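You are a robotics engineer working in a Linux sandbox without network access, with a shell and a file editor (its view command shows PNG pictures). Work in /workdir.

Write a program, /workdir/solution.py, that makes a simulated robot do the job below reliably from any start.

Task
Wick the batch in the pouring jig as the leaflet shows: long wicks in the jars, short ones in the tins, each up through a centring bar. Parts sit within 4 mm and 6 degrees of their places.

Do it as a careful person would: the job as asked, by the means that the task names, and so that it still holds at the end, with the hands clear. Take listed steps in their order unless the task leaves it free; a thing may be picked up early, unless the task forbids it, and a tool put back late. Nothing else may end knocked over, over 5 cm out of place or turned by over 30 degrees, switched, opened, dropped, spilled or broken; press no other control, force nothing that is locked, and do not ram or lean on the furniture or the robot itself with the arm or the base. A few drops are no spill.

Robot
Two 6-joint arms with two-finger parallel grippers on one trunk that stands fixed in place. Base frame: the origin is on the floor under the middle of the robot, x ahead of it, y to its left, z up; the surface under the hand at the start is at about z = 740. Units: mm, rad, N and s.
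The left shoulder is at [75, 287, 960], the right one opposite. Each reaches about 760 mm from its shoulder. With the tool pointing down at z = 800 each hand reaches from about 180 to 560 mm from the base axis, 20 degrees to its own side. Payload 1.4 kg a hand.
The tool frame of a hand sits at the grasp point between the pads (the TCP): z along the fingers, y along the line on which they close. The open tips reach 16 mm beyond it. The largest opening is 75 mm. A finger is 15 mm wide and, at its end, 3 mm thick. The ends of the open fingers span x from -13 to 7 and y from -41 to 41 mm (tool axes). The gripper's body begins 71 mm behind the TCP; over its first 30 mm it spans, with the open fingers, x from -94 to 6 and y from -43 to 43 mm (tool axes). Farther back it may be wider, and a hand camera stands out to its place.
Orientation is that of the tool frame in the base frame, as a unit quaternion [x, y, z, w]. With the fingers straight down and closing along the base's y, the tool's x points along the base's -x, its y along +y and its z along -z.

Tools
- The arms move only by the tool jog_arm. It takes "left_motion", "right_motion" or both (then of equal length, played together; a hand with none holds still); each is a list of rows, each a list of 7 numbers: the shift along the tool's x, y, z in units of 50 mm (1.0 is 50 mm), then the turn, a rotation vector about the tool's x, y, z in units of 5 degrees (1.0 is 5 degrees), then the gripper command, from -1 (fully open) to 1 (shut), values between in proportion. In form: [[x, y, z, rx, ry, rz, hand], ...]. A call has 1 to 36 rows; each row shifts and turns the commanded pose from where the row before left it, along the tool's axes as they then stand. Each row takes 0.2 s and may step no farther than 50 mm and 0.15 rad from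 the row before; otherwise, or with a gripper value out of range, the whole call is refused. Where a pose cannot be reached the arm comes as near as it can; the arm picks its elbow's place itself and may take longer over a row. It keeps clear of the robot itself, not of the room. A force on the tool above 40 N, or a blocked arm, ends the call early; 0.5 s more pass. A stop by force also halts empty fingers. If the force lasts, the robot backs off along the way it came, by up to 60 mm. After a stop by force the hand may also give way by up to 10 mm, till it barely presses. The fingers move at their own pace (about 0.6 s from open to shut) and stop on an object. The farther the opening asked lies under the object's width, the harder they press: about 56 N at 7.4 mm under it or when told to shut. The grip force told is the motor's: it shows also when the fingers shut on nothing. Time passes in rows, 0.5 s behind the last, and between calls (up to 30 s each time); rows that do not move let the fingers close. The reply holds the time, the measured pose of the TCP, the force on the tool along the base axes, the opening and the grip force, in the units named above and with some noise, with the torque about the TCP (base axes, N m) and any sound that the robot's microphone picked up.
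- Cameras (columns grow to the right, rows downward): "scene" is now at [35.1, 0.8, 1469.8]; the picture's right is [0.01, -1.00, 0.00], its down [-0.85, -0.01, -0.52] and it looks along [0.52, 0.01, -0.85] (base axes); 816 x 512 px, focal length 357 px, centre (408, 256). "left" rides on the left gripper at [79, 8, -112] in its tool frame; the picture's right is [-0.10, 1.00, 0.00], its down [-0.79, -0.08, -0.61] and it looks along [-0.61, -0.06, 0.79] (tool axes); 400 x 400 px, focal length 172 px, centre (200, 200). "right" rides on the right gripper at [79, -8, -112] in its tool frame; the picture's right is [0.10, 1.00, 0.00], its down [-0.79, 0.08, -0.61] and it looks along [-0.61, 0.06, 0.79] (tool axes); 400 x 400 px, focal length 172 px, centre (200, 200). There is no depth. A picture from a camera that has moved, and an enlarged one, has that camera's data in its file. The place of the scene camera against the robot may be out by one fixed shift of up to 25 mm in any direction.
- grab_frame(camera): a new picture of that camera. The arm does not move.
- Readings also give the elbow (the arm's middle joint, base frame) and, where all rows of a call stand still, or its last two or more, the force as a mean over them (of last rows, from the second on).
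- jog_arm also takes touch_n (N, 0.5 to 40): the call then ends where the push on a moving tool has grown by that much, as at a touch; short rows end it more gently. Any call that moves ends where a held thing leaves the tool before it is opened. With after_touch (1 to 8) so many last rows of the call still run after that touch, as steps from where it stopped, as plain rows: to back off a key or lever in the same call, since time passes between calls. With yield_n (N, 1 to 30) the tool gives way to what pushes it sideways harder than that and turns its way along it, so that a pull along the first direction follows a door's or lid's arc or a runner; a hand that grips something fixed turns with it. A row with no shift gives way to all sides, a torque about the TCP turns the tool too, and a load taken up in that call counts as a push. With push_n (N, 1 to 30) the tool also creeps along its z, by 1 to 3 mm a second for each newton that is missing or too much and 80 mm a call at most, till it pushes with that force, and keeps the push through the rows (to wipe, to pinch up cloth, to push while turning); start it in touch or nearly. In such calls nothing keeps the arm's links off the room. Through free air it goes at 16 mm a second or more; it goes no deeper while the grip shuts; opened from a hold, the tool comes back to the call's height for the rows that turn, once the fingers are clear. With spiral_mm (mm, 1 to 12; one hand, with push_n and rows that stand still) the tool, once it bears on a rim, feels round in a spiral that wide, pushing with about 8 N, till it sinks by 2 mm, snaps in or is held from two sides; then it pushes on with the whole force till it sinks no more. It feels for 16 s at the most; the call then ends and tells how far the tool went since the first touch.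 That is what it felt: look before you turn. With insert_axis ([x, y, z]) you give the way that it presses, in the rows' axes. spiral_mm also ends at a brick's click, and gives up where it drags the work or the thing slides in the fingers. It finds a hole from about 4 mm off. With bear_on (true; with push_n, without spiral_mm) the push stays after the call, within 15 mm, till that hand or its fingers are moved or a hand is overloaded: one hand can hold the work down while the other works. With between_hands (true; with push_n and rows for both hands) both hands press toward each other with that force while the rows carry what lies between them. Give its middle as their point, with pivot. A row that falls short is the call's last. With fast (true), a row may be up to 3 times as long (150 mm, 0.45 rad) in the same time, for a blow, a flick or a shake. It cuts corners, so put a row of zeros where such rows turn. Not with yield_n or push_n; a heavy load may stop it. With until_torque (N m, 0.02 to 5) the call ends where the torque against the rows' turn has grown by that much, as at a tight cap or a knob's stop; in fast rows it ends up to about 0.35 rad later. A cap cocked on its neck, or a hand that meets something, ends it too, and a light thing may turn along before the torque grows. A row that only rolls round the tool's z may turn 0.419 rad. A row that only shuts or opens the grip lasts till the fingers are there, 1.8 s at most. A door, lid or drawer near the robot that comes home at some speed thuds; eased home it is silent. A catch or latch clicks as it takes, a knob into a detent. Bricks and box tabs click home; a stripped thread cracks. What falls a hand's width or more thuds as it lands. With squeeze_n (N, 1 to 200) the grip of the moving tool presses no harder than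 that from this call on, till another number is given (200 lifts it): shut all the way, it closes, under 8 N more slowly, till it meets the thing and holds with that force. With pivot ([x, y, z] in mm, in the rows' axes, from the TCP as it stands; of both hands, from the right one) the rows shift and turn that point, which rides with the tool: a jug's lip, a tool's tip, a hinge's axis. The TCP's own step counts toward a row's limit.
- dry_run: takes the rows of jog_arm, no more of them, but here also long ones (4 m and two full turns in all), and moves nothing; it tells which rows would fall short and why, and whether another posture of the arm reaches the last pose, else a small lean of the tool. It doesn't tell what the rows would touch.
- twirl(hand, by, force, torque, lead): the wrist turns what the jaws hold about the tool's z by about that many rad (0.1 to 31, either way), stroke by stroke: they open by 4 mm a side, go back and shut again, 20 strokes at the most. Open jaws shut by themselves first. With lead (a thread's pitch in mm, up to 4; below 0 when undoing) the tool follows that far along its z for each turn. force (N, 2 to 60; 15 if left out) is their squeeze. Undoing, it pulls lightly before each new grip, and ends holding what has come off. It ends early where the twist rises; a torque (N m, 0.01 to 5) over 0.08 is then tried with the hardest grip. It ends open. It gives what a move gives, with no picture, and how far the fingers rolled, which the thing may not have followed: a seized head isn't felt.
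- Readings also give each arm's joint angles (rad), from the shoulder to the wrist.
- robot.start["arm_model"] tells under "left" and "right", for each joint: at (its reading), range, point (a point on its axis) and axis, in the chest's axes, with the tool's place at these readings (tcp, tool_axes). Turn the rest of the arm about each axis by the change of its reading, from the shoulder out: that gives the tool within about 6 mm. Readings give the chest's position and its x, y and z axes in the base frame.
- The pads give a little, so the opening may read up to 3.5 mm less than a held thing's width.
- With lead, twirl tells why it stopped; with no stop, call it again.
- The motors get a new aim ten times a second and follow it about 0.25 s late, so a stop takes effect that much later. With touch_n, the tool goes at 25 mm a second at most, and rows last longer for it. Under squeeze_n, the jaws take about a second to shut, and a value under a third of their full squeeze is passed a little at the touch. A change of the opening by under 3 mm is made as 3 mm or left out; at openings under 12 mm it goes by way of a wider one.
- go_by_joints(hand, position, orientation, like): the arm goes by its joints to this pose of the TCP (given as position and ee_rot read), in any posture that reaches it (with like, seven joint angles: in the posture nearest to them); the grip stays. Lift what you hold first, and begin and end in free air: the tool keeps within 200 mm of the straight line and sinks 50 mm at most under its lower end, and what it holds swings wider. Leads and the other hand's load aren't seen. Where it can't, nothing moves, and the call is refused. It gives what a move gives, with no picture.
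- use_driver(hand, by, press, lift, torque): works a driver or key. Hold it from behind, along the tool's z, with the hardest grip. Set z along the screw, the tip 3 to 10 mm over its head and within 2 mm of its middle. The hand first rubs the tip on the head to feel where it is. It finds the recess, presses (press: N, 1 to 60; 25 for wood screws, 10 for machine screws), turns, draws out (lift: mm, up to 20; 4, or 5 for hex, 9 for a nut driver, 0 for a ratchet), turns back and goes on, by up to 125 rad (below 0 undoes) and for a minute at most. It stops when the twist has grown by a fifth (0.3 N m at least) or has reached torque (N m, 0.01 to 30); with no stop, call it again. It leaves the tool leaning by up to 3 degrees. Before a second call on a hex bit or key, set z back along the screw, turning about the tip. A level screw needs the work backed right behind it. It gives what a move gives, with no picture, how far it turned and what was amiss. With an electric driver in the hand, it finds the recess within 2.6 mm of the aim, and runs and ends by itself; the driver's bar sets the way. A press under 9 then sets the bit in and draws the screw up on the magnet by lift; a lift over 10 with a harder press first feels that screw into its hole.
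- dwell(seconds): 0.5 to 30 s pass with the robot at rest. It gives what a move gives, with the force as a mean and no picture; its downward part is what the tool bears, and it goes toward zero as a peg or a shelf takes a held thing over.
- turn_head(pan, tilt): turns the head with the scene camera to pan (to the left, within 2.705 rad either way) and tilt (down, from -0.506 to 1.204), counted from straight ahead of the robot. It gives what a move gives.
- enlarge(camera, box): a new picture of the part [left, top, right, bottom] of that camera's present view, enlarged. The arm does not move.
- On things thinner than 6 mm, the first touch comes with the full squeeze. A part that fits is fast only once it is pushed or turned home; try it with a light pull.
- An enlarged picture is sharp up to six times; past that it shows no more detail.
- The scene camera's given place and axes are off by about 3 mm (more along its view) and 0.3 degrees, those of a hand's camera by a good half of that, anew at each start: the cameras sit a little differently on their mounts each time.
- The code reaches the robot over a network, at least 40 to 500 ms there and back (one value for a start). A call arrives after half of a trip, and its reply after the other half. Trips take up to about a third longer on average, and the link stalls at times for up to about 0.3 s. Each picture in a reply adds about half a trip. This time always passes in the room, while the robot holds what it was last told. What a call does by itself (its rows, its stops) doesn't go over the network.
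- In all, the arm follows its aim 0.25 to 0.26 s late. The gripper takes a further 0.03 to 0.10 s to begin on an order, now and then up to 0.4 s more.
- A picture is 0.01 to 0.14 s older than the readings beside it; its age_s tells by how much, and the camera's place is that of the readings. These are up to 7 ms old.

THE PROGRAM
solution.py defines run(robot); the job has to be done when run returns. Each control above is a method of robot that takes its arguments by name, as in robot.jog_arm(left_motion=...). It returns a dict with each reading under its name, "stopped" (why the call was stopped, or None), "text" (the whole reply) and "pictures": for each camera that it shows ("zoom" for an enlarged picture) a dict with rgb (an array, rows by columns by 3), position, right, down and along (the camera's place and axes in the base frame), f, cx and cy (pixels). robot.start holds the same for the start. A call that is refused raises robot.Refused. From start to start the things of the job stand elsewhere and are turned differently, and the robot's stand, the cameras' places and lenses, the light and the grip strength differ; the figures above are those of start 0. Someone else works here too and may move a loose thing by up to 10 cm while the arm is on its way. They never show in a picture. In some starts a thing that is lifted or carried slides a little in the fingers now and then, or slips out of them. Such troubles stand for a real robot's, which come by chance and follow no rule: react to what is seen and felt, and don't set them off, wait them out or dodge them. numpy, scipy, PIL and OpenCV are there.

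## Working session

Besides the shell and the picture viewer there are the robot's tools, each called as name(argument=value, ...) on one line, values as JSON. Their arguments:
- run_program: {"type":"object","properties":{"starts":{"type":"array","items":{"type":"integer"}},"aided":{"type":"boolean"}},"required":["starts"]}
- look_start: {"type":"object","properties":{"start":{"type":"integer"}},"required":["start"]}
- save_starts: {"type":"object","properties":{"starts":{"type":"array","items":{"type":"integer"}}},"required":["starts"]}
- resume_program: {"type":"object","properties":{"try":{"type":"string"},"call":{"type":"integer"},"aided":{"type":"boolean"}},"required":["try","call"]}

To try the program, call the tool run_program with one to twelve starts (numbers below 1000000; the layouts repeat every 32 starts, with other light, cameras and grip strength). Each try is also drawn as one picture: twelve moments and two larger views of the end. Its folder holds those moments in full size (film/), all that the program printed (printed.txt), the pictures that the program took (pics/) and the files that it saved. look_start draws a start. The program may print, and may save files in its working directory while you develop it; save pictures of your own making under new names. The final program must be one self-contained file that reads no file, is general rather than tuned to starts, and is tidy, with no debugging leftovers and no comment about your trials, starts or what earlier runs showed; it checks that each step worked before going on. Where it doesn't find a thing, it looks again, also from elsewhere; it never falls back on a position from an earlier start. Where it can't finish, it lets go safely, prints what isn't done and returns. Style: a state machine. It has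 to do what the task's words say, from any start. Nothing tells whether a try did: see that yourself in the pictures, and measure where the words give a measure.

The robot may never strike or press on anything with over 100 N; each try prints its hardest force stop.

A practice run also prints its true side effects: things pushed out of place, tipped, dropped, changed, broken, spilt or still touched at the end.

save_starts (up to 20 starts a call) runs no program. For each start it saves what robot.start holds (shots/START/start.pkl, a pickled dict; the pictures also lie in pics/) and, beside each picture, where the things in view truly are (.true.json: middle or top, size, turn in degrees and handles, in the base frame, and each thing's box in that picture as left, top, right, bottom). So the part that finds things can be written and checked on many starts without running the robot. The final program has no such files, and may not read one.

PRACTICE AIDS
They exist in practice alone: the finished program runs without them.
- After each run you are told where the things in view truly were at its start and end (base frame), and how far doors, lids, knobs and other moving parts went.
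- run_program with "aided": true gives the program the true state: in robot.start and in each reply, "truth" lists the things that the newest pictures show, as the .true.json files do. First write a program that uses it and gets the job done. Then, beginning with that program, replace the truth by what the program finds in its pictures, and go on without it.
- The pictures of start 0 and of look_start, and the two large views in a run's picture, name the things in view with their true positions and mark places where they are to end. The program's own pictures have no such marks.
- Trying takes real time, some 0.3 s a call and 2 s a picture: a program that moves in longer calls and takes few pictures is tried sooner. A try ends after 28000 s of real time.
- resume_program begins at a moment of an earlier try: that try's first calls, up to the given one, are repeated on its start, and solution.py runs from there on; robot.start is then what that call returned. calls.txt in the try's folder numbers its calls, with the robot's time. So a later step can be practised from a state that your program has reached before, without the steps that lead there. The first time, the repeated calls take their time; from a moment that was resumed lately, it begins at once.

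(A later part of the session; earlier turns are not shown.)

```bash
cd /workdir && cat src/20_vision.py
```

```text
# --------------------------------------------------------------------------------------
# Pictures, and edge models fitted to them
# --------------------------------------------------------------------------------------

STEP, YELLOW, RIDGE = range(3)
BAR_HUE = np.array([-0.35, 0.9, -0.42])
FAINT = 0.06


class View:
    """A picture and enlarged parts of it, pasted into one."""

    def __init__(self, pictures):
        pictures = sorted(pictures, key=lambda picture: picture['f'])
        sharpest = pictures[-1]
        axes = np.stack([sharpest[name] for name in ('right', 'down', 'along')], 1)
        self.pose = frame(sharpest['position'], Rotation.from_matrix(axes).as_matrix())
        self.f = sharpest['f']
        boxes = np.array([np.r_[-p['cx'], -p['cy'], np.array(p['rgb'].shape[1::-1]) - (p['cx'], p['cy'])]
                          * self.f / p['f'] for p in pictures])
        self.centre = -boxes[:, :2].min(0)
        size = tuple((boxes[:, 2:].max(0) + self.centre).astype(int))
        rgb = np.zeros((size[1], size[0], 3), np.uint8)
        self.grain = np.zeros(size[::-1], np.float32)
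        for picture, box in zip(pictures, boxes + np.tile(self.centre, 2)):
            scale = self.f / picture['f']
            warp = np.c_[scale * np.eye(2), box[:2] + scale / 2 - 0.5]
            cv2.warpAffine(np.ascontiguousarray(picture['rgb'], np.uint8), warp, size, rgb,
                           cv2.INTER_CUBIC, cv2.BORDER_TRANSPARENT)
            left, top, right, bottom = np.round(box + scale * np.array([3, 3, -3, -3])).astype(int)
            self.grain[top:bottom, left:right] = scale
        self.tone = cv2.GaussianBlur(np.log(rgb.astype(np.float32) + 12), (0, 0), 0.7)
        self.screens = []

    @property
    def eye(self):
        return self.pose[:3, 3]

    def depth(self, points):
        return (points - self.eye) @ self.pose[:3, 2]

    def project(self, points):
        local = (points - self.eye) @ self.pose[:3, :3]
        return self.centre + self.f * local[..., :2] / np.maximum(local[..., 2:], 1.0)

    def sample(self, pixels, image=None):
        image = self.tone if image is None else image
        flat = pixels.reshape(-1, 2)
        padded = np.zeros((len(flat) // 1024 + 1, 1024, 2), np.float32)
        padded.reshape(-1, 2)[:len(flat)] = np.clip(flat - 0.5, -9, 9999)
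        found = cv2.remap(image, padded, None, cv2.INTER_LINEAR, borderMode=cv2.BORDER_REPLICATE)
        return found.reshape(-1, *image.shape[2:])[:len(flat)].reshape(*pixels.shape[:-1], *image.shape[2:])

    def sharp(self, points):
        """Which points lie in the most enlarged part of the picture."""
        return (self.depth(points) > 30) & (np.abs(self.sample(self.project(points), self.grain) - 1) < 0.1)

    def screen(self, pose, planes):
        """Note a convex piece of the robot that stands in the view."""
        self.screens.append((inverse(self.pose) @ pose, planes))

    def shows(self, points, others=()):
        """Which points lie in the picture with neither the robot nor these things before them."""
        seen = (self.depth(points) > 30) & (self.sample(self.project(points), self.grain) > 0.9)
        for pose, planes in self.screens:
            back = inverse(self.pose @ pose)
            seen[seen] = ~blocked(carry(back, self.eye), carry(back, points[seen]), planes)
        for thing in others:
            seen[seen] = ~thing.hides(self.eye, points[seen])
        return seen


def line(start, end, count, outward, style=STEP):
    """Edge marks, one a row: point, direction, outward side, style."""
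    start, end = np.array(start, float), np.array(end, float)
    points = start + (np.arange(count)[:, None] + 0.5) / count * (end - start)
    return np.c_[points, np.tile(np.r_[unit(end - start), outward, style], (count, 1))]


def ring(centre, radius, count, eye=None, facing=(-2, 2)):
    """Edge marks on a level circle, where its outward side faces the eye by so much."""
    out = compass(count)
    points = np.array(centre, float) + radius * out
    marks = np.c_[points, np.cross(UP, out), out, np.full(count, STEP)]
    if eye is None:
        return marks
    toward = (out * unit((eye - points) * [1, 1, 0])).sum(1)
    return marks[(toward > facing[0]) & (toward < facing[1])]


def box_edges(low, high, eye, spacing, style, inset, creases=False):
    """Edge marks on a box's outline, and with creases also between the faces in view."""
    corners, marks = np.array([low, high], float), []
    for along in range(3):
        i, j = (axis for axis in range(3) if axis != along)
        for a, b in itertools.product((0, 1), repeat=2):
            lit = [(eye[axis] - corners[side, axis]) * (2 * side - 1) > 0 for axis, side in ((i, a), (j, b))]
            if sum(lit) == 1 or (creases and all(lit)):
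                ends, outward = corners.copy(), np.zeros(3)
                ends[:, i], ends[:, j] = corners[a, i], corners[b, j]
                ends[:, along] += inset, -inset
                outward[i], outward[j] = 2 * a - 1, 2 * b - 1
                count = int((ends[1, along] - ends[0, along]) / spacing)
                if count > 0:
                    marks.append(line(*ends, count, unit(outward), style))
    return np.vstack(marks)


def jig_edges(eye):
    (x, y), top = HALF[JIG], HEIGHT[JIG]
    marks = [box_edges((0.1 - x, 0.1 - y, 0.8), (x - 0.1, y - 0.1, top), eye, 6, STEP, 9, creases=True)]
    for offset in PITCH * np.arange(-2, 3):
        marks += [ring((0, offset, top + 1.5), POCKET_MOUTH, 36, eye, (0.5, 2)),
                  ring((0, offset, top - 1.5), POCKET_RADIUS, 36, eye, (-2, -0.5)),
                  ring((0, offset, SEAT + 0.5), POCKET_RADIUS, 36, eye, (-2, -0.5))]
    return np.vstack(marks)


def jar_lip():
    return ring(HEIGHT[JAR] * UP, VESSEL_RADIUS - 2.9, 40)


def vessel_edges(kind, eye):
    top, radius = HEIGHT[kind], VESSEL_RADIUS - 0.2
    marks = [ring((top - 0.5) * UP, radius, 60, None if eye[2] > top else eye, (0.1, 2))]
    if kind == JAR and eye[2] > top:
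        marks.append(jar_lip())
    away = np.hypot(*eye[:2])
    if away > radius + 5:
        marks.append(ring(1.2 * UP, radius + 0.2, 48, None if eye[2] < 0 else eye, (0.1, 2)))
        for side in (-1, 1):
            out = turn('z', side * np.arccos(radius / away)) @ (eye * [1, 1, 0]) / away
            marks.append(line(radius * out + 3 * UP, radius * out + (top - 3) * UP, int(top / 4), out))
    return np.vstack(marks)


def wick_edges(kind, eye, pinched):
    """A pinched wick gives along the line of the fingers, so the sides of its foot tell nothing."""
    top, toward = HEIGHT[kind], unit(eye * [1, 1, 0])
    across = np.cross(UP, toward)
    tip = line(top * UP - 0.3 * across, top * UP + 0.3 * across, 3, UP)
    foot = [ring(1.3 * UP, DISC_RADIUS, 96, eye, facing) for facing in ((-0.97, -0.8), (0.85, 2))] if pinched else \
        [ring(1.3 * UP, DISC_RADIUS, 32, eye, (-0.95, 2))]
    return np.vstack([*foot, tip, line(14 * UP, (top - 3) * UP, int(top / 2.5), across, RIDGE)])


def bar_edges(eye):
    (x, y), top = HALF[BAR], HEIGHT[BAR]
    body = box_edges((0.3 - x, -y, LUG + 0.2), (x - 0.3, y, top - 0.3), eye, 2.0, YELLOW, 2.5)
    unclear = (body[:, 2] < top - 1) & (np.abs(body[:, 0]) > 23)
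    lugs = ring(0.3 * UP, 33.0, 100, eye, (0.5, 2))
    lugs[:, 9] = YELLOW
    return np.vstack([body[~unclear], lugs[np.abs(lugs[:, 1]) < 8], ring((top - 0.5) * UP, 2.2, 10)])


def finger_edges():
    """The outline of the open fingers, in the tool frame."""
    outer = np.array([[8, 39.8, 5.8], [8, 43.2, -13.2], [8, 44.2, -17.2], [8, 50.7, -32.2]])
    inner = np.array([[-5, 37.5, 13.8], [-10, 37.5, 8.3], [-11, 37.5, 6.8], [-20, 37.5, -4.2]])
    return np.vstack([line(*(path[k:k + 2] * [1, side, 1]), 10, (0, out * side, 0))
                      for side in (-1, 1) for path, out in ((outer, 1), (inner, -1)) for k in (0, 2)])


def in_view(view, thing, marks, others):
    """Those of these marks of the thing that the view should show, in the base frame."""
    marks[:, :9] = (marks[:, :9].reshape(-1, 3) @ thing.pose[:3, :3].T).reshape(-1, 9)
    marks[:, :3] += thing.position
    return marks[view.shows(marks[:, :3], [other for other in others if other is not thing])]


def edges(view, thing, others=()):
    eye, kind = carry(inverse(thing.pose), view.eye), thing.kind
    marks = (jig_edges(eye) if kind == JIG else bar_edges(eye) if kind == BAR else
             vessel_edges(kind, eye) if kind in VESSELS else
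             wick_edges(kind, eye, thing.pinched) if kind in WICKS else finger_edges())
    return in_view(view, thing, marks, others)


class Probe:
    """Edge marks as they lie in a view, with the means to feel for the edges there."""

    def __init__(self, view, marks):
        self.view, self.points, self.style = view, marks[:, :3], marks[:, 9]
        self.pixels = view.project(self.points)
        self.along = unit(view.project(self.points + 0.1 * marks[:, 3:6]) - self.pixels)
        self.across = self.along[:, ::-1] * [-1, 1]
        outward = view.project(self.points + 0.1 * marks[:, 6:9]) - self.pixels
        self.across *= np.where((self.across * outward).sum(1) < 0, -1, 1)[:, None]
        self.scale = view.f / view.depth(self.points)
        self.grain = np.maximum(view.sample(self.pixels, view.grain), 0.3 * self.scale)

    def strength(self, pixels, blur=0.0):
        """How much each of these pixels (..., marks, 2) looks like its mark's edge."""
        ridge = self.style == RIDGE
        gap = np.maximum(self.grain, blur * self.scale) + ridge * 1.2 * STEM_RADIUS * self.scale
        inner, outer = (self.view.sample(pixels + side * gap[:, None] * self.across) for side in (-1, 1))
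        found = np.linalg.norm(inner - outer, axis=-1)
        yellow = self.style == YELLOW
        found[..., yellow] = np.maximum((inner - outer)[..., yellow, :] @ BAR_HUE, 0)
        if ridge.any():
            spread = (0.6 * STEM_RADIUS * self.scale[:, None] * self.across)[ridge]
            middle = sum(self.view.sample(pixels[..., ridge, :] + side * spread) for side in (-1, 0, 1)) / 3
            both = ((middle - inner[..., ridge, :]) * (middle - outer[..., ridge, :])).sum(-1)
            found[..., ridge] = np.sqrt(np.maximum(both, 0))
        return found

    def seek(self, reach):
        """How far (mm) across each mark the likeliest edge within reach lies, and its strength."""
        reach = np.maximum(reach * self.scale, 2.0 * self.grain)
        share = np.linspace(-1, 1, 25)
        pixels = self.pixels + (share[:, None] * reach)[..., None] * self.across
        found = sum(self.strength(pixels + side * self.grain[:, None] * self.along) for side in (-1, 0, 1)) / 3
        peak = (found[1:-1] >= found[:-2]) & (found[1:-1] > found[2:])
        best = (found[1:-1] * peak * np.exp(-share[1:-1, None] ** 2)).argmax(0)
        column = np.arange(len(best))
        before, at, after = (found[best + k, column] for k in range(3))
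        fine = np.clip(0.5 * (before - after) / np.minimum(before - 2 * at + after, -1e-6), -0.5, 0.5)
        return (share[best + 1] + fine / 12) * reach / self.scale, at * peak[best, column]

    def sway(self, about):
        """How far (mm) each mark moves across itself for a small step of its body about a point."""
        axes = self.view.pose[:3, :3]
        slant = (self.across * (self.pixels - self.view.centre)).sum(1) / self.view.f
        push = self.across @ axes[:, :2].T - slant[:, None] * axes[:, 2]
        return np.c_[push, np.cross(self.points - about, push)]

    def score(self, steps, about, blur):
        """How well the marks lie on edges after each of these steps of their body."""
        spins = Rotation.from_rotvec(steps[:, 3:]).as_matrix()
        scores = []
        for part in np.array_split(np.arange(len(steps)), len(steps) // 500 + 1):
            points = (self.points - about) @ spins[part].transpose(0, 2, 1) + about + steps[part, None, :3]
            found = self.strength(self.view.project(points), blur)
            scores.append((found / (found + 0.25)).mean(1))
        return np.concatenate(scores)


def agreement(view, marks):
    """The share of these marks that lie on edges."""
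    if len(marks) < 8:
        return 0.0
    probe = Probe(view, marks)
    offset, strength = probe.seek(2.0)
    near = np.abs(offset) < 0.5 + 0.5 * probe.grain / probe.scale
    return float(np.mean(near & (strength > FAINT)))


def match(view, thing, others=()):
    """The share of the thing's edges that are where they should be, and how many are in view."""
    marks = edges(view, thing, others)
    return agreement(view, marks), len(marks)


def fit(view, beliefs, others=(), doubt=None, about=None, taken=(0,) * 6, hunches=None, reaches=(3, 2, 1.5, 1.2)):
    """Move things, and with a doubt the camera too, till their edges lie on those in the view.

    beliefs maps each thing to the covariance of a step of it; doubt is that of the camera's
    step about a point, of which some may be taken already. hunches has steps of things to
    begin from. Gives the camera's whole step and what doubt is left of it.
    """
    things = list(beliefs)
    about = view.eye.copy() if about is None else about
    pivot, starts = frame(about), [thing.pose for thing in things]
    mount = inverse(nudge(pivot, taken)) @ view.pose
    prior = np.zeros((len(things) * 6 + 6,) * 2)
    for k, covariance in enumerate([np.zeros((6, 6)) if doubt is None else doubt, *beliefs.values()]):
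        prior[6 * k:6 * k + 6, 6 * k:6 * k + 6] = np.linalg.inv(covariance + 1e-10 * np.eye(6))
    steps, normal = np.hstack([taken, *((hunches or {}).get(thing, np.zeros(6)) for thing in things)]), prior
    for k, thing in enumerate(things, 1):
        thing.pose = nudge(thing.pose, steps[6 * k:6 * k + 6])
    for reach in reaches:
        slopes, gaps, noises = [np.zeros((0, len(prior)))], [[]], [[]]
        for k, thing in enumerate(things, 1):
            marks = edges(view, thing, others)
            if len(marks) < 8:
                continue
            probe = Probe(view, marks)
            offset, strength = probe.seek(reach)
            slope = np.zeros((len(marks), len(prior)))
            slope[:, :6], slope[:, 6 * k:6 * k + 6] = -probe.sway(about), probe.sway(thing.position)
            found = strength > FAINT
            slopes.append(slope[found])
            gaps.append((offset + slope @ steps)[found])
            noises.append((0.25 + 0.3 * probe.grain / probe.scale)[found])
        slope, gap, noise = np.vstack(slopes), np.concatenate(gaps), np.concatenate(noises)
        for slack in (reach, reach / 2, reach / 4):
            weight = 0.15 / noise ** 2 / (1 + ((gap - slope @ steps) / np.maximum(noise, slack)) ** 2)
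            normal = prior + slope.T @ (weight[:, None] * slope)
            steps = np.linalg.solve(normal, slope.T @ (weight * gap))
        view.pose = nudge(pivot, steps[:6]) @ mount
        for k, thing in enumerate(things, 1):
            thing.pose = nudge(starts[k - 1], steps[6 * k:6 * k + 6])
    return steps[:6], np.linalg.inv(normal)[:6, :6]


def spread(*sizes):
    """The covariance of a step with these standard deviations, in mm and in degrees."""
    return np.diag(np.r_[sizes[:3], np.radians(sizes[3:])] ** 2)


def on_table(thing, size):
    """The covariance of a thing that rests on the table somewhere near its believed place."""
    return spread(size, size, 0, 0, 0, 2 * size if thing.kind in HALF or thing.toppled else 0)


def catch(view, thing, others, steps, blur=1.5):
    """Move the thing by the one of these steps that lays its edges best."""
    marks = edges(view, thing, others)
    if len(marks) >= 8:
        scores = Probe(view, marks).score(steps, thing.position, blur)
        thing.pose = nudge(thing.pose, steps[scores.argmax()])


def hunt(view, marks, about, covariance, count):
    """The step of the marks' body, from among those the covariance allows, that lays them best."""
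    best = np.zeros(6)
    if len(marks) < 8:
        return best
    probe, random = Probe(view, marks), np.random.default_rng(0)
    sway = probe.sway(about)
    for _ in range(8):
        width = np.sqrt(np.mean(((sway @ covariance) * sway).sum(1)))
        steps = best + random.multivariate_normal(np.zeros(6), covariance, count, check_valid='ignore')
        steps[0] = best
        leaders = steps[np.argsort(-probe.score(steps, about, np.clip(width / 3, 0.5, 5)))[:count // 50]]
        best, covariance = leaders[0], 0.15 * covariance + 0.15 * np.cov(leaders.T)
        if width < 2:
            break
    return best


def refit(view, thing, others, *covariances):
    """Fit a thing within the first of these covariances that no other clearly beats. Gives its index."""
    start, matches, poses = thing.pose, [], []
    for covariance in covariances:
        thing.pose = start
        hunch = hunt(view, edges(view, thing, others), thing.position, covariance, 600)
        fit(view, {thing: covariance}, others, hunches={thing: hunch}, reaches=(2, 1.5, 1.2, 1.2))
        matches.append(match(view, thing, others))
        poses.append(thing.pose)
    best, count = max(matches)
    chosen = next(k for k, (share, _) in enumerate(matches) if best < 0.6 or share >= best - max(0.15, 9 / count))
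    thing.pose, thing.fits = poses[chosen], (matches[0][0], matches[-1][0])
    return chosen


def level_steps(thing, reach):
    shifts, yaws = np.arange(-reach, reach + 0.1, 1.5), [-8, -4, 0, 4, 8] if thing.kind == BAR or thing.toppled else [0]
    return grid(shifts, shifts, [0], [0], [0], np.radians(yaws))
```

```bash
cd /workdir && cat src/30_find.py
```

```text
# --------------------------------------------------------------------------------------
# Finding things anywhere on the table
# --------------------------------------------------------------------------------------

AREA_LOW, AREA_HIGH = np.array([120.0, -680.0]), np.array([900.0, 680.0])
CLOTH_TONE = np.array([4.56, 4.81, 5.02])


def warmth(tone):
    return tone[..., 0] - tone[..., 2]


def colour_cast(view):
    """How far the camera's colours are off, judged by the blue cloth on the table."""
    points = grid(np.arange(250, 650, 5), np.arange(-450, 450, 5), [TABLE])
    tone = view.sample(view.project(points[view.shows(points)]))
    by_warmth = tone[np.argsort(warmth(tone))]
    return np.median(by_warmth[len(tone) // 20:len(tone) // 3], 0) - CLOTH_TONE


def is_yellow(tone):
    return (tone @ [0.5, 0.5, -1.0] > 0.44) & (tone[..., 0] - tone[..., 1] < 0.29)


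def is_amber(tone):
    return (warmth(tone) > 0.25) & (tone[..., 0] - tone[..., 1] < 0.6)


def is_table(tone):
    return warmth(tone) < -0.25


def plan_view(view, height, mm, yaw=0.0):
    """The view as from straight above, true to scale at this height over the table."""
    axes = view.pose[:3, :3]
    plane = turn('z', yaw) @ np.c_[[0, mm, 0], [mm, 0, 0], np.r_[AREA_LOW, TABLE + height]] - np.outer(view.eye, UP)
    lens = np.array([[view.f, 0, view.centre[0] - 0.5], [0, view.f, view.centre[1] - 0.5], [0, 0, 1]])
    size = tuple(((AREA_HIGH - AREA_LOW) / mm).astype(int)[::-1])
    return cv2.warpPerspective(view.tone, lens @ axes.T @ plane, size, flags=cv2.INTER_LINEAR | cv2.WARP_INVERSE_MAP)


def kernel_grid(reach, mm):
    steps = np.arange(-int(reach / mm), int(reach / mm) + 1) * mm
    return np.meshgrid(steps, steps, indexing='ij')


def peaks(response, least, apart):
    """The separate peaks, as (row, column), the highest first."""
    top = cv2.dilate(response, np.ones((apart, apart), np.uint8))
    cells = np.argwhere((response == top) & (response > least))
    return cells[np.argsort(-response[tuple(cells.T)])]


def oblongs(mask, half, yaws, mm, least):
    """Places and turns at which an oblong of this size fills the mask."""
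    x, y = kernel_grid(np.hypot(*half) + 10, mm)
    best, turns = np.zeros(mask.shape, np.float32), np.zeros(mask.shape)
    for yaw in yaws:
        c, s = np.cos(yaw), np.sin(yaw)
        outside = np.maximum(np.abs(c * x + s * y) - half[0], np.abs(c * y - s * x) - half[1])
        inner, border = outside < 0, (outside > 3) & (outside < 9)
        response = cv2.filter2D(mask.astype(np.float32), -1, inner / inner.sum() - 0.5 * border / border.sum())
        turns[response > best] = yaw
        best = np.maximum(best, response)
    return [(AREA_LOW + cell * mm, turns[tuple(cell)]) for cell in peaks(best, least, int(24 / mm))]


def circles(view, height, radius, most):
    """Places of level circles at this height over the table."""
    flat = cv2.GaussianBlur(plan_view(view, height, 1.0), (0, 0), 0.8)
    gx, gy = cv2.Sobel(flat, -1, 0, 1) / 8, cv2.Sobel(flat, -1, 1, 0) / 8
    xx, yy, xy = (gx * gx).sum(2), (gy * gy).sum(2), (gx * gy).sum(2)
    size = np.sqrt(xx + yy) + 1e-6
    weight = 1 / (size * (size + 0.03))
    x, y = kernel_grid(radius + 3, 1.0)
    band = np.exp(-0.5 * (np.hypot(x, y) - radius) ** 2)
    double = 2 * np.arctan2(y, x)
    response = (cv2.filter2D(weight * (xx - yy), -1, band * np.cos(double) / band.sum())
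                + cv2.filter2D(weight * 2 * xy, -1, band * np.sin(double) / band.sum()))
    places = AREA_LOW + peaks(response, 0.12, 9)
    return places[view.sharp(np.insert(places, 2, TABLE + height, axis=1))][:most]


def wick_places(view):
    """The clearest circles of a wick's foot, and then those fainter ones that have a stem over them."""
    places = circles(view, 1.0, DISC_RADIUS, 1500)
    stems = [line(foot + 14 * UP, foot + 66 * UP, 8, np.cross(UP, unit(view.eye - foot)), RIDGE)
             for foot in np.insert(places[70:], 2, TABLE, axis=1)]
    if not stems:
        return places
    strength = np.median(Probe(view, np.vstack(stems)).seek(2.0)[1].reshape(-1, 8), 1)
    return np.vstack([places[:70], places[70:][np.argsort(-strength)[:50]]])


def guess_jig(view):
    """Roughly where the jig is, by its wood and its shape; None if nothing is like it."""
    flat = plan_view(view, HEIGHT[JIG], 3.0)
    wood = (warmth(flat) > 0.2) & ~is_yellow(flat)
    for xy, yaw in oblongs(wood, HALF[JIG], np.radians(np.arange(-90, 90, 2)), 3.0, 0.4):
        return standing(JIG, xy, yaw)
    return None


def find_jig(view):
    """The jig in a head view. Its known size also sets the view's camera right."""
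    jig, given = guess_jig(view), view.pose
    if jig is None:
        return None
    rises = np.arange(-30, 31, 3)[:, None] * unit(jig.top - view.eye)
    catch(view, jig, [], np.vstack([level_steps(jig, 9) + np.r_[rise, 0, 0, 0] for rise in rises]), blur=2.0)
    view.pose = shifted(given, (TABLE - jig.position[2]) * UP)
    jig.pose[2, 3] = TABLE
    fit(view, {jig: on_table(jig, 20)}, doubt=spread(0, 0, 10, 0.25, 0.25, 0.25), reaches=(5, 3, 2, 1.5, 1.2, 1.2))
    return jig if match(view, jig)[0] > 0.5 else None


def plate_shift(view, fix):
    """How far ahead of its true place a head view, set right by this fix, has the edge of the robot's plate."""
    shifts = np.arange(-36.0, 37.0)
    points = carry(inverse(fix), grid(PLATE_EDGE + shifts, np.arange(-400, 401, 8), [PLATE_TOP]))
    profile = np.median(view.sample(view.project(points)).reshape(len(shifts), -1, 3), 1)
    change = np.linalg.norm(profile[4:] - profile[:-4], axis=1)
    first = np.argmax(change > 0.4 * change.max())
    return shifts[2 + first + change[first:first + 6].argmax()]


def footprint(thing):
    """What the thing covers of the table: the pose and half sizes of an oblong, and a margin round it."""
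    if thing.toppled:
        return frame(thing.middle, turn('z', thing.bearing)), (HEIGHT[thing.kind] / 2, GIRTH[thing.kind]), 0.0
    return thing.pose, HALF.get(thing.kind, (0, 0)), FOOT.get(thing.kind, 0.0)


def footprint_gap(one, other):
    """Roughly how far apart two things stand (below 0 where they would overlap)."""
    (pose, half, margin), (other_pose, other_half, other_margin) = footprint(one), footprint(other)
    points = grid(*(np.linspace(-size, size, int(size / 3) + 1) for size in half), [0])
    beyond = np.abs(carry(inverse(other_pose) @ pose, points)[:, :2]) - other_half
    return (np.hypot(*np.maximum(beyond, 0).T) + np.minimum(beyond.max(1), 0)).min() - margin - other_margin


def stem_share(view, wick, others, low, high, slack=1.0):
    """The share of the stem between these heights that the view shows; None if it is hidden."""
    across = np.cross(UP, unit(view.eye - wick.position))
    marks = line(carry(wick.pose, low * UP), carry(wick.pose, high * UP), 16, across, RIDGE)
    marks = marks[view.shows(marks[:, :3], [other for other in others if other is not wick])]
    if len(marks) < 5:
        return None
    offset, strength = Probe(view, marks).seek(slack + 1.5)
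    return float(np.mean((np.abs(offset) < slack) & (strength > FAINT)))


def stem_end(view, wick, others):
    """How far beyond its believed tip the wick's stem is seen to end; None if no end shows."""
    top, across = HEIGHT[wick.kind], np.cross(UP, unit(view.eye - wick.position))
    marks = line(carry(wick.pose, (top - 24) * UP), carry(wick.pose, (top + 24) * UP), 96, across, RIDGE)
    offset, strength = Probe(view, marks).seek(1.5)
    stem = strength * (np.abs(offset) < 1.0)
    shown = view.shows(marks[:, :3], [other for other in others if other is not wick])
    stem = np.where(shown, stem / (stem + 0.1), np.nan)
    runs = np.lib.stride_tricks.sliding_window_view(stem, 12).mean(1)
    drops = np.nan_to_num(runs[:-12] - runs[12:])
    end = drops.argmax() + 12
    rounding = STEM_RADIUS * (1 / np.linalg.norm(np.cross(unit(wick.top - view.eye), wick.pose[:3, 2])) - 1)
    return end / 2 - 24 - rounding if drops.max() > 0.35 and np.nanmean(stem[end:]) < 0.25 else None


def find_tip(view, wick, others):
    """Fit a wick that stands in a vessel, and lean it till its tip is where the view has it."""
    refit(view, wick, others, spread(1.2, 1.2, 0, 1, 1, 0), spread(1.5, 1.5, 0, 4, 4, 0))
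    beyond = stem_end(view, wick, others)
    if beyond is None or abs(beyond) > 8:
        return False
    ray = carry(wick.pose, (HEIGHT[wick.kind] + beyond) * UP) - view.eye
    tip = view.eye + ray * (wick.top[2] - view.eye[2]) / ray[2]
    wick.pose = frame(wick.position, swing(UP, unit(tip - wick.position)))
    return True


def tones(view, thing, others, points):
    """The colours at those of these points of the thing that are in view."""
    points = carry(thing.pose, points)
    return view.sample(view.project(points[view.shows(points, [o for o in others if o is not thing])]))


def face_points(kind):
    """Points on a bar's top, in a vessel's mouth or on a wick's foot."""
    if kind == BAR:
        return grid(np.linspace(-30, 30, 10), [-5, 5], [HEIGHT[BAR]])
    if kind in VESSELS:
        return np.vstack([compass(12) * radius for radius in (8, 19)]) + HEIGHT[kind] * UP
    return compass(12) * 6.5 + UP


def face_tones(view, thing, others):
    """The colours of the thing's face, or of the flank of a vessel that lies on its side."""
    if not thing.toppled:
        return tones(view, thing, others, face_points(thing.kind))
    flank = compass(12 * (thing.kind in VESSELS)) * 10 + HEIGHT[thing.kind] / 2 * UP
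    return tones(view, thing, others, flank)


def right_colour(view, thing, others):
    """Whether the thing is amber, yellow or bare metal, as its kind asks."""
    tone = face_tones(view, thing, others)
    right = (is_yellow(tone) if thing.kind == BAR else is_amber(tone) if thing.kind == JAR else
             np.abs(warmth(tone)) < 0.35)
    return len(right) < 4 or right.mean() > (0.4 if thing.kind == JAR else 0.6)


def gone(view, thing, others):
    """Whether bare table shows where the thing should be."""
    tone = face_tones(view, thing, others)
    return len(tone) >= 8 and is_table(tone).mean() > 0.6


def on_cloth(view, thing, others):
    """Whether the table's own colour shows round the thing's foot."""
    radius = {BAR: 24, JAR: 36, TIN: 36}.get(thing.kind, 17)
    tone = tones(view, thing, others, compass(24) * radius)
    return len(tone) > 0 and is_table(tone).mean() > (0.5 if thing.kind in WICKS else 0.25)


def sighting(view, thing, others):
    """How sure (0 to 1) the view makes it that the thing is there; None if it is hidden."""
    share, count = match(view, thing, others)
    if count < (40 if thing.kind in VESSELS else 20):
        return None
    if thing.kind in WICKS:
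        stem = stem_share(view, thing, others, 14, HEIGHT[thing.kind] - 4)
        if stem is None and thing.toppled:
            return None
        share = min(share, 1.0 if stem is None else stem)
    return 0.0 if gone(view, thing, others) else share


def sighted(view, thing, others):
    return (sighting(view, thing, others) or 0.0) > (0.7 if thing.kind in WICKS else 0.55)


def foot_shows(view, wick, others):
    """Whether the view has the outline of the wick's foot, without which its place and length are guesses."""
    marks = ring(1.3 * UP, DISC_RADIUS, 32, carry(inverse(wick.pose), view.eye), (-0.95, 2))
    return agreement(view, in_view(view, wick, marks, others)) > 0.75


def tell_lengths(view, found, known):
    """The found parts with their wicks told apart: by the stem, else by what is still missing."""
    told, unclear = [], []
    for thing in found:
        tall = stem_share(view, thing, known + found, 74, 94) if thing.kind in WICKS else 0.0
        (unclear if tall is None or 0.35 < tall < 0.65 else told).append(thing)
        thing.kind = LONG_WICK if tall and tall > 0.5 else thing.kind
    wanted = [kind for kind in WICKS if sum(thing.kind == kind for thing in known + told) < COUNT[kind]]
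    return told + [Thing(wanted[0], thing.pose) for thing in unclear if len(wanted) == 1]


def find_parts(view, known):
    """The parts that stand on the table in this view, apart from the known things."""
    bars = oblongs(is_yellow(plan_view(view, 13, 1.5)), HALF[BAR], np.radians(np.arange(0, 180, 7.5)), 1.5, 0.25)
    rounds = [[standing(JAR, xy) for xy in circles(view, HEIGHT[JAR], VESSEL_RADIUS - 1, 20)]
              + [standing(TIN, xy) for xy in circles(view, HEIGHT[TIN], VESSEL_RADIUS - 0.5, 20)],
              [standing(BAR, xy, yaw) for xy, yaw in bars[:16]],
              [standing(SHORT_WICK, xy) for xy in wick_places(view)]]
    found = []
    for guesses in rounds:
        rated = []
        for thing in guesses:
            others = known + found
            if view.sharp(thing.top[None])[0] and all(footprint_gap(thing, other) > -8 for other in others) \
                    and on_cloth(view, thing, others) and right_colour(view, thing, others):
                catch(view, thing, others, level_steps(thing, 6 if thing.kind == BAR else 3))
                fit(view, {thing: on_table(thing, 4)}, others, reaches=(2, 1.5))
                rated.append((sighting(view, thing, others) or 0.0, thing))
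        for _, thing in sorted(rated, key=lambda entry: -entry[0]):
            others = known + found
            if all(footprint_gap(thing, other) > -3 for other in others) and sighted(view, thing, others) \
                    and right_colour(view, thing, others) and (thing.kind not in WICKS or foot_shows(view, thing, others)):
                found.append(thing)
    return tell_lengths(view, found, known)


def find_toppled(view, kind, known, clutter):
    """The likeliest vessel or wick of this kind that lies on its side, as a list of one or none."""
    mm, pace = (2.0, 10) if kind in VESSELS else (1.0, 3)
    flat = plan_view(view, (FOOT[kind] + GIRTH[kind]) / 2, mm)
    places = oblongs(is_amber(flat) if kind == JAR else ~is_table(flat), (HEIGHT[kind] / 2, GIRTH[kind]),
                     np.radians(np.arange(0, 180, pace)), mm, 0.6)
    guesses = (lying(kind, xy, yaw + flip) for xy, yaw in places for flip in (0, np.pi)
               if np.hypot(*(clutter[:, :2] - xy).T).min(initial=np.inf) > 15)
    found = []
    for thing in itertools.islice((thing for thing in guesses if view.sharp(thing.middle[None])[0]
                                   and all(footprint_gap(thing, other) > -8 for other in known)), 16):
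        for size in (8, 3):
            refit(view, thing, known, on_table(thing, size))
        if sighted(view, thing, known) and right_colour(view, thing, known):
            found.append(thing)
    return sorted(found, key=lambda thing: -sighting(view, thing, known))[:1]


def find_mouth(view, vessel, others):
    """Turn a lying vessel the right way round, by whether the view from along it shows its mouth or its foot."""
    ways = [lying(vessel.kind, vessel.middle, vessel.bearing + flip) for flip in (0, np.pi)]
    away, toward = sorted(ways, key=lambda way: way.pose[:3, 2] @ (view.eye - way.middle))
    others = [other for other in others if other is not vessel]
    if vessel.kind == JAR:
        hollow = agreement(view, in_view(view, toward, jar_lip(), others)) > 0.5
    else:
        tone = tones(view, toward, others, face_points(TIN))
        hollow = is_table(tone).sum() < len(tone) / 2
    vessel.pose = (toward if hollow else away).pose


def surroundings(view, things, yaw):
    """Points on what else stands about, such as leaflets and other kits, and on the table, turned by yaw."""
    mm = 4.0
    flat = plan_view(view, 0, mm, yaw)
    index = grid(*map(np.arange, flat.shape[:2]))
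    cells = np.insert(AREA_LOW + mm * index, 2, TABLE, axis=1) @ turn('z', yaw).T
    covered = np.any([thing.hides(view.eye, cells, hollow=False) for thing in things], 0)
    shown = (view.shows(cells) & ~covered).reshape(flat.shape[:2])
    table = is_table(flat) & shown
    colourful = (cv2.erode(np.uint8(shown), np.ones((5, 5))) > 0) & ~table & (np.ptp(flat, axis=2) > 0.12)
    colourful = cv2.morphologyEx(np.uint8(colourful & (flat.max(2) > 4.2)), cv2.MORPH_OPEN, np.ones((3, 3)))
    pale = np.uint8(shown & (flat.min(2) > np.median(flat[table][:, 2]) + 0.05))
    points, far_edge = [], np.flatnonzero(shown.any(1))[-1] - 3
    for contour in cv2.findContours(pale, cv2.RETR_EXTERNAL, cv2.CHAIN_APPROX_SIMPLE)[0]:
        sheet = cv2.fillConvexPoly(np.zeros_like(pale), cv2.convexHull(contour), 1)
        if cv2.contourArea(contour) * mm ** 2 > 80 ** 2 and sheet[far_edge:].any():
            colourful[sheet > 0] = 0
            columns = np.flatnonzero(sheet[:far_edge].any(0) & (table.sum(0) > 25))[::2]
            rows = sheet.argmax(0)[columns]
            foot = cells.reshape(flat.shape)[rows, columns][~table[rows + 2, columns]]
            points += [foot + height * turn('z', yaw) @ [0.55, 0, 1] for height in range(0, 200, 12)]
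    marked = cells[(colourful.ravel() > 0) & (index % 2 == 0).all(1)]
    rays = (view.eye - marked) / (view.eye[2] - TABLE)
    points += [marked + height * rays for height in (10, 28, 46)]
    cloth = cv2.erode(cv2.morphologyEx(np.uint8(table), cv2.MORPH_CLOSE, np.ones((35, 35))), np.ones((21, 21)))
    return np.vstack(points), cells[(cloth.ravel() > 0) & (index % 4 == 0).all(1)]
```

```bash
cd /workdir && cat src/40_arm.py && grep -n "def put_now" -A22 src/60_job.py
```

```text
# --------------------------------------------------------------------------------------
# The arms
# --------------------------------------------------------------------------------------

STRAIGHT_ELBOW = np.arctan2(60, 245)
JOINT_LOW = np.array([-2.583, -1.536, STRAIGHT_ELBOW + 0.12, -1.536, 0.035, -2.059])
JOINT_HIGH = np.array([3.019, 2.059, 3.054, 1.536, 3.107, 2.059])
PARKED = np.array([-1.1, 0.0, 1.6, 1.4, np.pi / 2, 0.0])
DOWN = np.diag([-1.0, 1.0, -1.0])
WIDEST = 75.0
FRICTION_LAG = np.array([[-3, -13, -15, -10, -6, -7], [7, 13, 8, 10, 7, 9]]) / 1000

# The plate that carries the arms overhangs the table's near edge, and so bars the way down to what is under it.
PLATE_FACES = faces(grid([0, PLATE_EDGE + 3], [-450, 450], [788, PLATE_TOP + 2]))
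PLATE = np.vstack([grid([PLATE_EDGE], np.arange(-452, 453, 8), np.arange(PLATE_TOP, TABLE, -20)),
                   grid(np.arange(0, PLATE_EDGE, 8), [-452, 452], [810, PLATE_TOP]),
                   grid(np.arange(0, PLATE_EDGE, 16), np.arange(-448, 449, 16), [PLATE_TOP])])
SHOULDERS = (grid([60], [-300, 300], np.arange(PLATE_TOP, 1050, 15))[:, None] + 58 * compass(24)).reshape(-1, 3)


def tool_pose(side, joints):
    """Where the joint readings put the tool; side is 1 for the left arm and -1 for the right."""
    axes = turn('z', -side * joints[0])
    point = np.array([60, 300 * side, 960]) + 20 * axes[:, 0]
    for angle, link in ((joints[1], (0, 0, 264)), (joints[2] - np.pi / 2, (245, 0, 60)),
                        (joints[3] - np.pi / 2, (0, 0, -74))):
        axes = axes @ turn('y', angle)
        point = point + axes @ link
    axes = axes @ turn('x', side * (joints[4] - np.pi / 2)) @ turn('z', side * joints[5])
    return frame(point + axes @ (-44, 0, -166.3), axes @ DOWN)


def tool_joints(side, pose):
    """The joint readings for a tool pose; None where it is out of reach."""
    wrist = carry(pose, (-44, 0, -166.3)) - (60, 300 * side, 960)
    bearing = np.arctan2(wrist[1], wrist[0])
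    axes = turn('z', -bearing) @ pose[:3, :3] @ DOWN
    pitch, cant = np.arctan2(axes[0, 2], axes[2, 2]), -np.arcsin(np.clip(axes[1, 2], -1, 1))
    roll = heading(turn('x', -cant) @ turn('y', -pitch) @ axes)
    out, rise = np.hypot(*wrist[:2]) - 20 + 74 * np.sin(pitch), wrist[2] + 74 * np.cos(pitch)
    upper, fore = 264, np.hypot(245, 60)
    cosine = (out ** 2 + rise ** 2 - upper ** 2 - fore ** 2) / (2 * upper * fore)
    if abs(cosine) > 1:
        return None
    bend = np.arccos(cosine)
    shoulder = np.arctan2(out, rise) - np.arctan2(fore * np.sin(bend), upper + fore * np.cos(bend))
    elbow = bend + STRAIGHT_ELBOW
    return np.array([-side * bearing, shoulder, elbow, pitch + np.pi - shoulder - elbow,
                     np.pi / 2 + side * cant, side * roll])


def leeway(joints):
    """How far the posture is from a joint's stop or a stretched elbow."""
    if joints is None:
        return -1.0
    spare_reach = 516 * (1 - np.cos((joints[2] - STRAIGHT_ELBOW) / 2))
    return min((joints - JOINT_LOW).min(), (JOINT_HIGH - joints).min(), (spare_reach - 5) / 130)


def hand_axes(azimuth, tilt):
    """Fingers that close level and lean from straight down toward the azimuth."""
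    return turn('z', azimuth) @ turn('y', -tilt) @ DOWN


@functools.lru_cache(None)
def gripper_corners(opening):
    """Convex pieces of the gripper in the tool frame: two tips, two fingers, body, wrist, beam, camera."""
    def slab(z, back, thickness, side):
        return grid([back, 7.5], side * (opening / 2 + np.array([0, thickness])), [z])

    tip, finger = ((16, -5, 3), (-15, -32, 7)), ((-15, -32, 7), (-53, -96, 26), (-72, -96, 26))
    pieces = [np.vstack([slab(*section, side) for section in piece]) for piece in (tip, finger) for side in (-1, 1)]
    wide = max(50, opening / 2 + 30)
    camera = grid([-15, 15], [-24, 24], [-28, 1]) @ turn('y', np.radians(-37.7)).T + (79, 0, -113)
    beam = np.vstack([grid([-14], [-8, 8], [-133, -117]), grid([87], [-16, 16], [-130, -114])])
    return pieces + [grid([-96, 10], [-wide, wide], [-105, -71]), grid([-92, 0], [-45, 45], [-220, -105]), beam, camera]


@functools.lru_cache(None)
def gripper_faces(opening):
    return [faces(corners) for corners in gripper_corners(opening)]


class Arm:
    """One arm, with what its camera has shown of how far it is from its readings."""

    # Errors: six of the joints, a step of the tool, a shift of the base, and a passing rest.
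    ERROR_SIZES = np.r_[np.radians([1.8] * 6), 2, 2, 2, np.radians([2] * 3), 3, 15, 4,
                        1.3, 1.3, 1.3, np.radians([0.45] * 3)]

    def __init__(self, robot, name, plate):
        self.robot, self.name, self.side, self.plate = robot, name, 1 if name == 'left' else -1, plate
        self.errors, self.doubt = np.zeros(21), np.diag(self.ERROR_SIZES ** 2)
        self.lag, self.grip = FRICTION_LAG.copy(), -1.0
        self.read(robot.start)
        self.aim, self.looked_from = None, self.joints
        self.given_mount = inverse(tool_pose(self.side, self.joints)) @ View([robot.start['pictures'][name]]).pose
        self.mount, self.view, self.cast = self.given_mount, None, None

    def read(self, reply):
        coarse = np.delete(reply[self.name + '_joint angles'], 2)
        fine = tool_joints(self.side, frame(reply[self.name + '_position'], tool_pose(self.side, coarse)[:3, :3]))
        self.joints = coarse if fine is None else fine
        self.opening = reply[self.name + '_opening']

    def pose_at(self, joints, errors=None):
        errors = self.errors if errors is None else errors
        pose = tool_pose(self.side, joints + errors[:6]) @ nudge(frame(), errors[6:12])
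        return nudge(shifted(pose, errors[12:15]), errors[15:])

    def joints_for(self, pose):
        pose = shifted(nudge(pose, -self.errors[15:]), -self.base)
        joints = tool_joints(self.side, pose @ inverse(nudge(frame(), self.errors[6:12])))
        return None if joints is None else joints - self.errors[:6]

    def leeway(self, pose):
        return leeway(self.joints_for(pose))

    @property
    def pose(self):
        return self.pose_at(self.joints)

    @property
    def base(self):
        return self.errors[12:15]

    @property
    def parked(self):
        return np.abs(self.joints - PARKED).max() < 0.1

    def within_reach(self, pose):
        """The pose, drawn toward the shoulder as far as the arm needs."""
        inward = unit((np.array([60, 300 * self.side, 0]) - pose[:3, 3]) * [1, 1, 0])
        for distance in (*range(10), *range(10, 200, 4)):
            joints = self.joints_for(shifted(pose, distance * inward))
            if joints is not None and joints[2] > STRAIGHT_ELBOW + 0.2:
                return shifted(pose, distance * inward)
        return pose

    # Moving

    def go_by_joints(self, joints):
        pose = tool_pose(self.side, joints)
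        self.read(self.robot.go_by_joints(hand=self.name, position=pose[:3, 3].tolist(),
                                          orientation=Rotation.from_matrix(pose[:3, :3]).as_quat().tolist(),
                                          like=np.insert(joints, 2, 0).tolist()))
        self.aim = joints.copy()

    def renew_aim(self):
        """Give the joints' aim outright, since the sum of many rows can drift from it."""
        with contextlib.suppress(self.robot.Refused):
            self.go_by_joints(self.aim)

    def jog(self, aims, **options):
        """Lead the joints' aim through these postures. False if the robot stopped on the way."""
        aims = np.clip(aims, JOINT_LOW + 0.002, JOINT_HIGH - 0.002)
        rows, last = [], tool_pose(self.side, self.joints if self.aim is None else self.aim)
        for aim in aims:
            goal = tool_pose(self.side, aim)
            step = step_between(last, goal)
            count = int(max(np.linalg.norm(step[:3]) / 48, np.linalg.norm(step[3:]) / 0.145)) + 1
            for _ in range(count):
                local = step.reshape(2, 3) @ last[:3, :3] / count
                rows.append([*(local[0] / 50).tolist(), *(local[1] / np.radians(5)).tolist(), self.grip])
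                last = nudge(last, step / count)
        for first in range(0, len(rows), 36):
            reply = self.robot.jog_arm(**{self.name + '_motion': rows[first:first + 36]}, **options)
            self.read(reply)
            if reply['stopped']:
                self.aim = self.joints.copy()
                return False
        self.aim = aims[-1]
        return True

    def follow(self, poses, learn=True):
        """Pass through these poses, leading each joint by what its friction holds it back."""
        aim, anchor, aims = self.aim, self.joints, []
        way, run = np.zeros(6, int), np.zeros(6)
        for pose in poses:
            joints = self.joints_for(self.within_reach(pose))
            if joints is None:
                return False
            moving, rising = np.abs(joints - anchor) > 0.002, (joints > anchor).astype(int)
            run = np.where(moving, np.abs(joints - anchor) + run * (rising == way), run)
            way, anchor = np.where(moving, rising, way), np.where(moving, joints, anchor)
            aim = np.where(run > 0, joints + self.lag[way, range(6)], aim)
            aims.append(aim)
        if not self.jog(aims + [aim]):
            return False
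        if learn:
            surprise = np.clip(self.aim - self.joints - self.lag[way, range(6)], -0.008, 0.008)
            self.lag[way, range(6)] += 0.25 * surprise * (run > 0.02)
        return True

    def glide(self, goal, pace=12.0, learn=True):
        """Go straight to the goal, easing in, at about so many mm a row."""
        start = self.pose
        step = step_between(start, goal)
        count = int(1.5 * max(np.linalg.norm(step[:3]), 250 * np.linalg.norm(step[3:])) / pace) + 2
        return self.follow([nudge(start, share * step) for share in eased(count)], learn)

    def miss(self, goal, point):
        return carry(goal, point) - carry(self.pose, point)

    def settle(self, goal, point, across, along=1.5):
        """Bring a point of the tool to where the goal has it, by feedback on the readings.

        The joints wander a little with each move, so less is asked from one attempt to the next.
        False if the point stays clearly farther off.
        """
        reachable = self.within_reach(goal)
        for attempt in range(12):
            if attempt % 4 == 0 and np.linalg.norm(step_between(self.pose, goal)[3:]) > np.radians(1.2):
                self.glide(goal)
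            here, miss = carry(self.pose, point), self.miss(reachable, point)
            if np.hypot(*miss[:2]) < max(across, 0.3 + 0.15 * attempt) and abs(miss[2]) < max(along, 0.3 * attempt):
                break
            slopes = [carry(self.pose_at(self.joints + 1e-4 * axis), point) - here for axis in np.eye(6)[:3]]
            need = np.r_[np.linalg.solve(np.transpose(slopes) / 1e-4, miss), 0, 0, 0]
            need /= max(np.abs(need).max() / 0.05, 1)
            sign = np.where(need > 0, 1, -1)
            lag = sign * self.lag[(sign + 1) // 2, range(6)]
            wound = np.clip(sign * (self.aim - self.joints), lag - 0.002, lag + 0.02)
            aim = np.where(np.abs(need) > 0.0012, self.joints + need + sign * wound, self.aim)
            if not self.jog([(self.aim + aim) / 2, aim, aim]):
                return False
        miss = self.miss(goal, point)
        return np.hypot(*miss[:2]) < across + 2 and abs(miss[2]) < along + 3

    def route(self, goal, height, pace):
        """Poses no lower than this height, from over the hand to over the goal."""
        tops = [raised(pose, height) for pose in (self.pose, goal)]
        start, end = (self.joints_for(self.within_reach(pose)) for pose in tops)
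        if start is None or end is None:
            return []
        shares = np.linspace(0, 1, int(np.abs((end - start) * [560, 400, 400, 250, 250, 200]).max() / pace) + 2)
        poses = [self.pose_at(start + share * (end - start)) for share in shares]
        heights = tops[0][2, 3] + shares * (tops[1][2, 3] - tops[0][2, 3])
        return [shifted(pose, (z - pose[2, 3]) * UP) for pose, z in zip(poses, heights)]

    def travel(self, goal, height, pace):
        """Go up to this height and across, to stop over the goal."""
        start, level = self.pose, self.route(goal, height, pace)
        rise = max(height - start[2, 3], 0)
        climb = [shifted(start, share * rise * UP) for share in eased(int(1.5 * rise / pace) + 1)]
        return bool(level) and self.follow(climb + level, learn=False)

    def set_opening(self, opening):
        """Give the opening for the moves to come."""
        self.grip = float(np.clip(1 - 2 * opening / WIDEST, -1, 1))

    def work_fingers(self, opening, squeeze=25.0):
        self.set_opening(opening)
        return self.jog([self.aim] * 2, squeeze_n=squeeze)

    # Looking

    def look(self, points):
        """A view from the hand, enlarged round these points."""
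        picture = self.robot.grab_frame(camera=self.name)['pictures'][self.name]
        view = View([picture])
        joints = tool_joints(self.side, view.pose @ inverse(self.given_mount))
        self.joints = self.joints if joints is None else joints
        kept = np.exp(-np.linalg.norm(self.joints - self.looked_from) / 0.7)
        fade = np.r_[np.ones(15), np.full(6, kept)]
        self.errors, self.looked_from = fade * self.errors, self.joints
        self.doubt = np.outer(fade, fade) * self.doubt + np.diag((1 - fade ** 2) * self.ERROR_SIZES ** 2)
        view.pose = self.pose @ self.mount
        pixels, size = view.project(np.asarray(points)), picture['rgb'].shape[0]
        half = np.clip(np.ptp(pixels, axis=0).max() / 2 + 14, size / 7, size / 3)
        middle = np.clip((pixels.min(0) + pixels.max(0)) / 2, half, size - half)
        zoom = self.robot.enlarge(camera=self.name, box=np.r_[middle - half, middle + half].tolist())
        self.view = View([picture, zoom['pictures']['zoom']])
        self.mount_view()
        self.cast = colour_cast(self.view) if self.cast is None else self.cast
        self.view.tone -= self.cast
        return self.view

    def mount_view(self):
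        """Put the last view where the camera is believed to be, behind the gripper and the plate."""
        self.view.pose, self.view.screens = self.pose @ self.mount, []
        self.view.screen(frame(self.plate), PLATE_FACES)
        for planes in gripper_faces(round(self.opening))[:5]:
            self.view.screen(self.pose, planes - [0, 0, 0, 1.2])

    def centre_camera(self, view):
        """Find from the open fingers how the camera really sits on the gripper."""
        view.screens = []
        fingers, shifts = Thing(FINGERS, self.pose), np.arange(-5, 5.1, 1)
        catch(view, fingers, [], grid(shifts, shifts, shifts, [0], [0], [0]), blur=1.0)
        fit(view, {fingers: spread(5, 5, 5, 0, 0, 0)}, reaches=(2, 1.5, 1.2))
        if match(view, fingers)[0] > 0.7:
            self.mount = inverse(fingers.pose) @ view.pose
        self.mount_view()

    def locate(self, view, landmarks, unsure=None, screens=()):
        """Learn from a view of the landmarks where the hand is; unsure things move to fit it."""
        start, unsure = self.pose, unsure or {}
        slopes = np.transpose([step_between(start, self.pose_at(self.joints, self.errors + 1e-3 * change))
                               for change in np.diag(self.ERROR_SIZES)]) / (1e-3 * self.ERROR_SIZES)
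        doubt = slopes @ self.doubt @ slopes.T + spread(0.2, 0.2, 0.2, 0.08, 0.08, 0.08)
        fixed = {Thing(thing.kind, thing.pose): on_table(thing, 0 if thing.kind == JIG else 0.8)
                 for thing in landmarks if thing not in unsure and np.linalg.norm(thing.position - view.eye) < 520}
        everything = [*fixed, *unsure, *screens]
        marks = np.vstack([edges(view, thing, everything) for thing in fixed] + [np.zeros((0, 10))])
        if len(marks) > 60:
            count = 2500 if np.trace(doubt[:3, :3]) > 100 else 400
            step = hunt(view, marks[::len(marks) // 300 + 1], start[:3, 3], 2 * doubt, count)
            view.pose = start @ inverse(nudge(start, step)) @ view.pose
        for thing in unsure:
            catch(view, thing, everything, level_steps(thing, 9))
        first = step_between(start, view.pose @ inverse(self.mount))
        step, left = fit(view, {**fixed, **unsure}, everything, doubt, start[:3, 3], first)
        shares = np.array([match(view, thing, everything) for thing in [*fixed, *unsure]] + [(0, 1)])
        if np.average(shares[:, 0], weights=shares[:, 1]) < 0.55:
            view.pose = start @ self.mount
            return False
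        gain = self.doubt @ slopes.T @ np.linalg.inv(doubt)
        self.errors = self.errors + gain @ step
        self.doubt = self.doubt - gain @ (doubt - left) @ gain.T
        self.errors[15:] += step_between(self.pose, view.pose @ inverse(self.mount))
        return True


def eased(count):
    """Shares of a way, from after its start to its end, slow at both."""
    return (1 - np.cos(np.pi * np.arange(1, count + 1) / count)) / 2


286:    def put_now(self, rise=0.0, at=None):
287-        """The tool's pose that has the part, as it sits in the hand, squarely over its place."""
288-        axes = grasp_pose(self.target, self.put.azimuth, self.put.style)[:3, :3]
289-        axes = swing(axes @ self.hold[:3, 2], self.target.pose[:3, 2]) @ axes
290-        if self.part.kind == BAR:
291-            axes = turn('z', wrap(heading(self.target.pose) - heading(axes @ self.hold[:3, :3]), np.pi)) @ axes
292-        place = self.target.position if at is None else np.r_[at[:2], self.target.position[2]]
293-        return frame(place + rise * UP - axes @ self.hold[:3, 3], axes)
294-
295-    def lower(self, rise, slack, pace, at=None):
296-        """Let the part down to this height over its place. False if it stays higher than the slack allows."""
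297-        goal = self.put_now(rise, at)
298-        return self.arm.glide(goal, pace, learn=False) and self.arm.miss(goal, self.hold[:3, 3])[2] > -slack
299-
300-    def poise(self, rise, across=0.7, at=None):
301-        """Bring the part to rest at this height over its place, with a look shortly before."""
302-        return (self.lower(rise + 3.5, 8, 10, at) and self.watch_load(self.target)
303-                and self.arm.settle(self.put_now(rise, at), self.hold[:3, 3], across, 1.8))
304-
305-    # When a step fails
306-
307-    def setback(self, reason):
308-        """Start again from a look at the whole table; a part in hand is dealt with first."""
```

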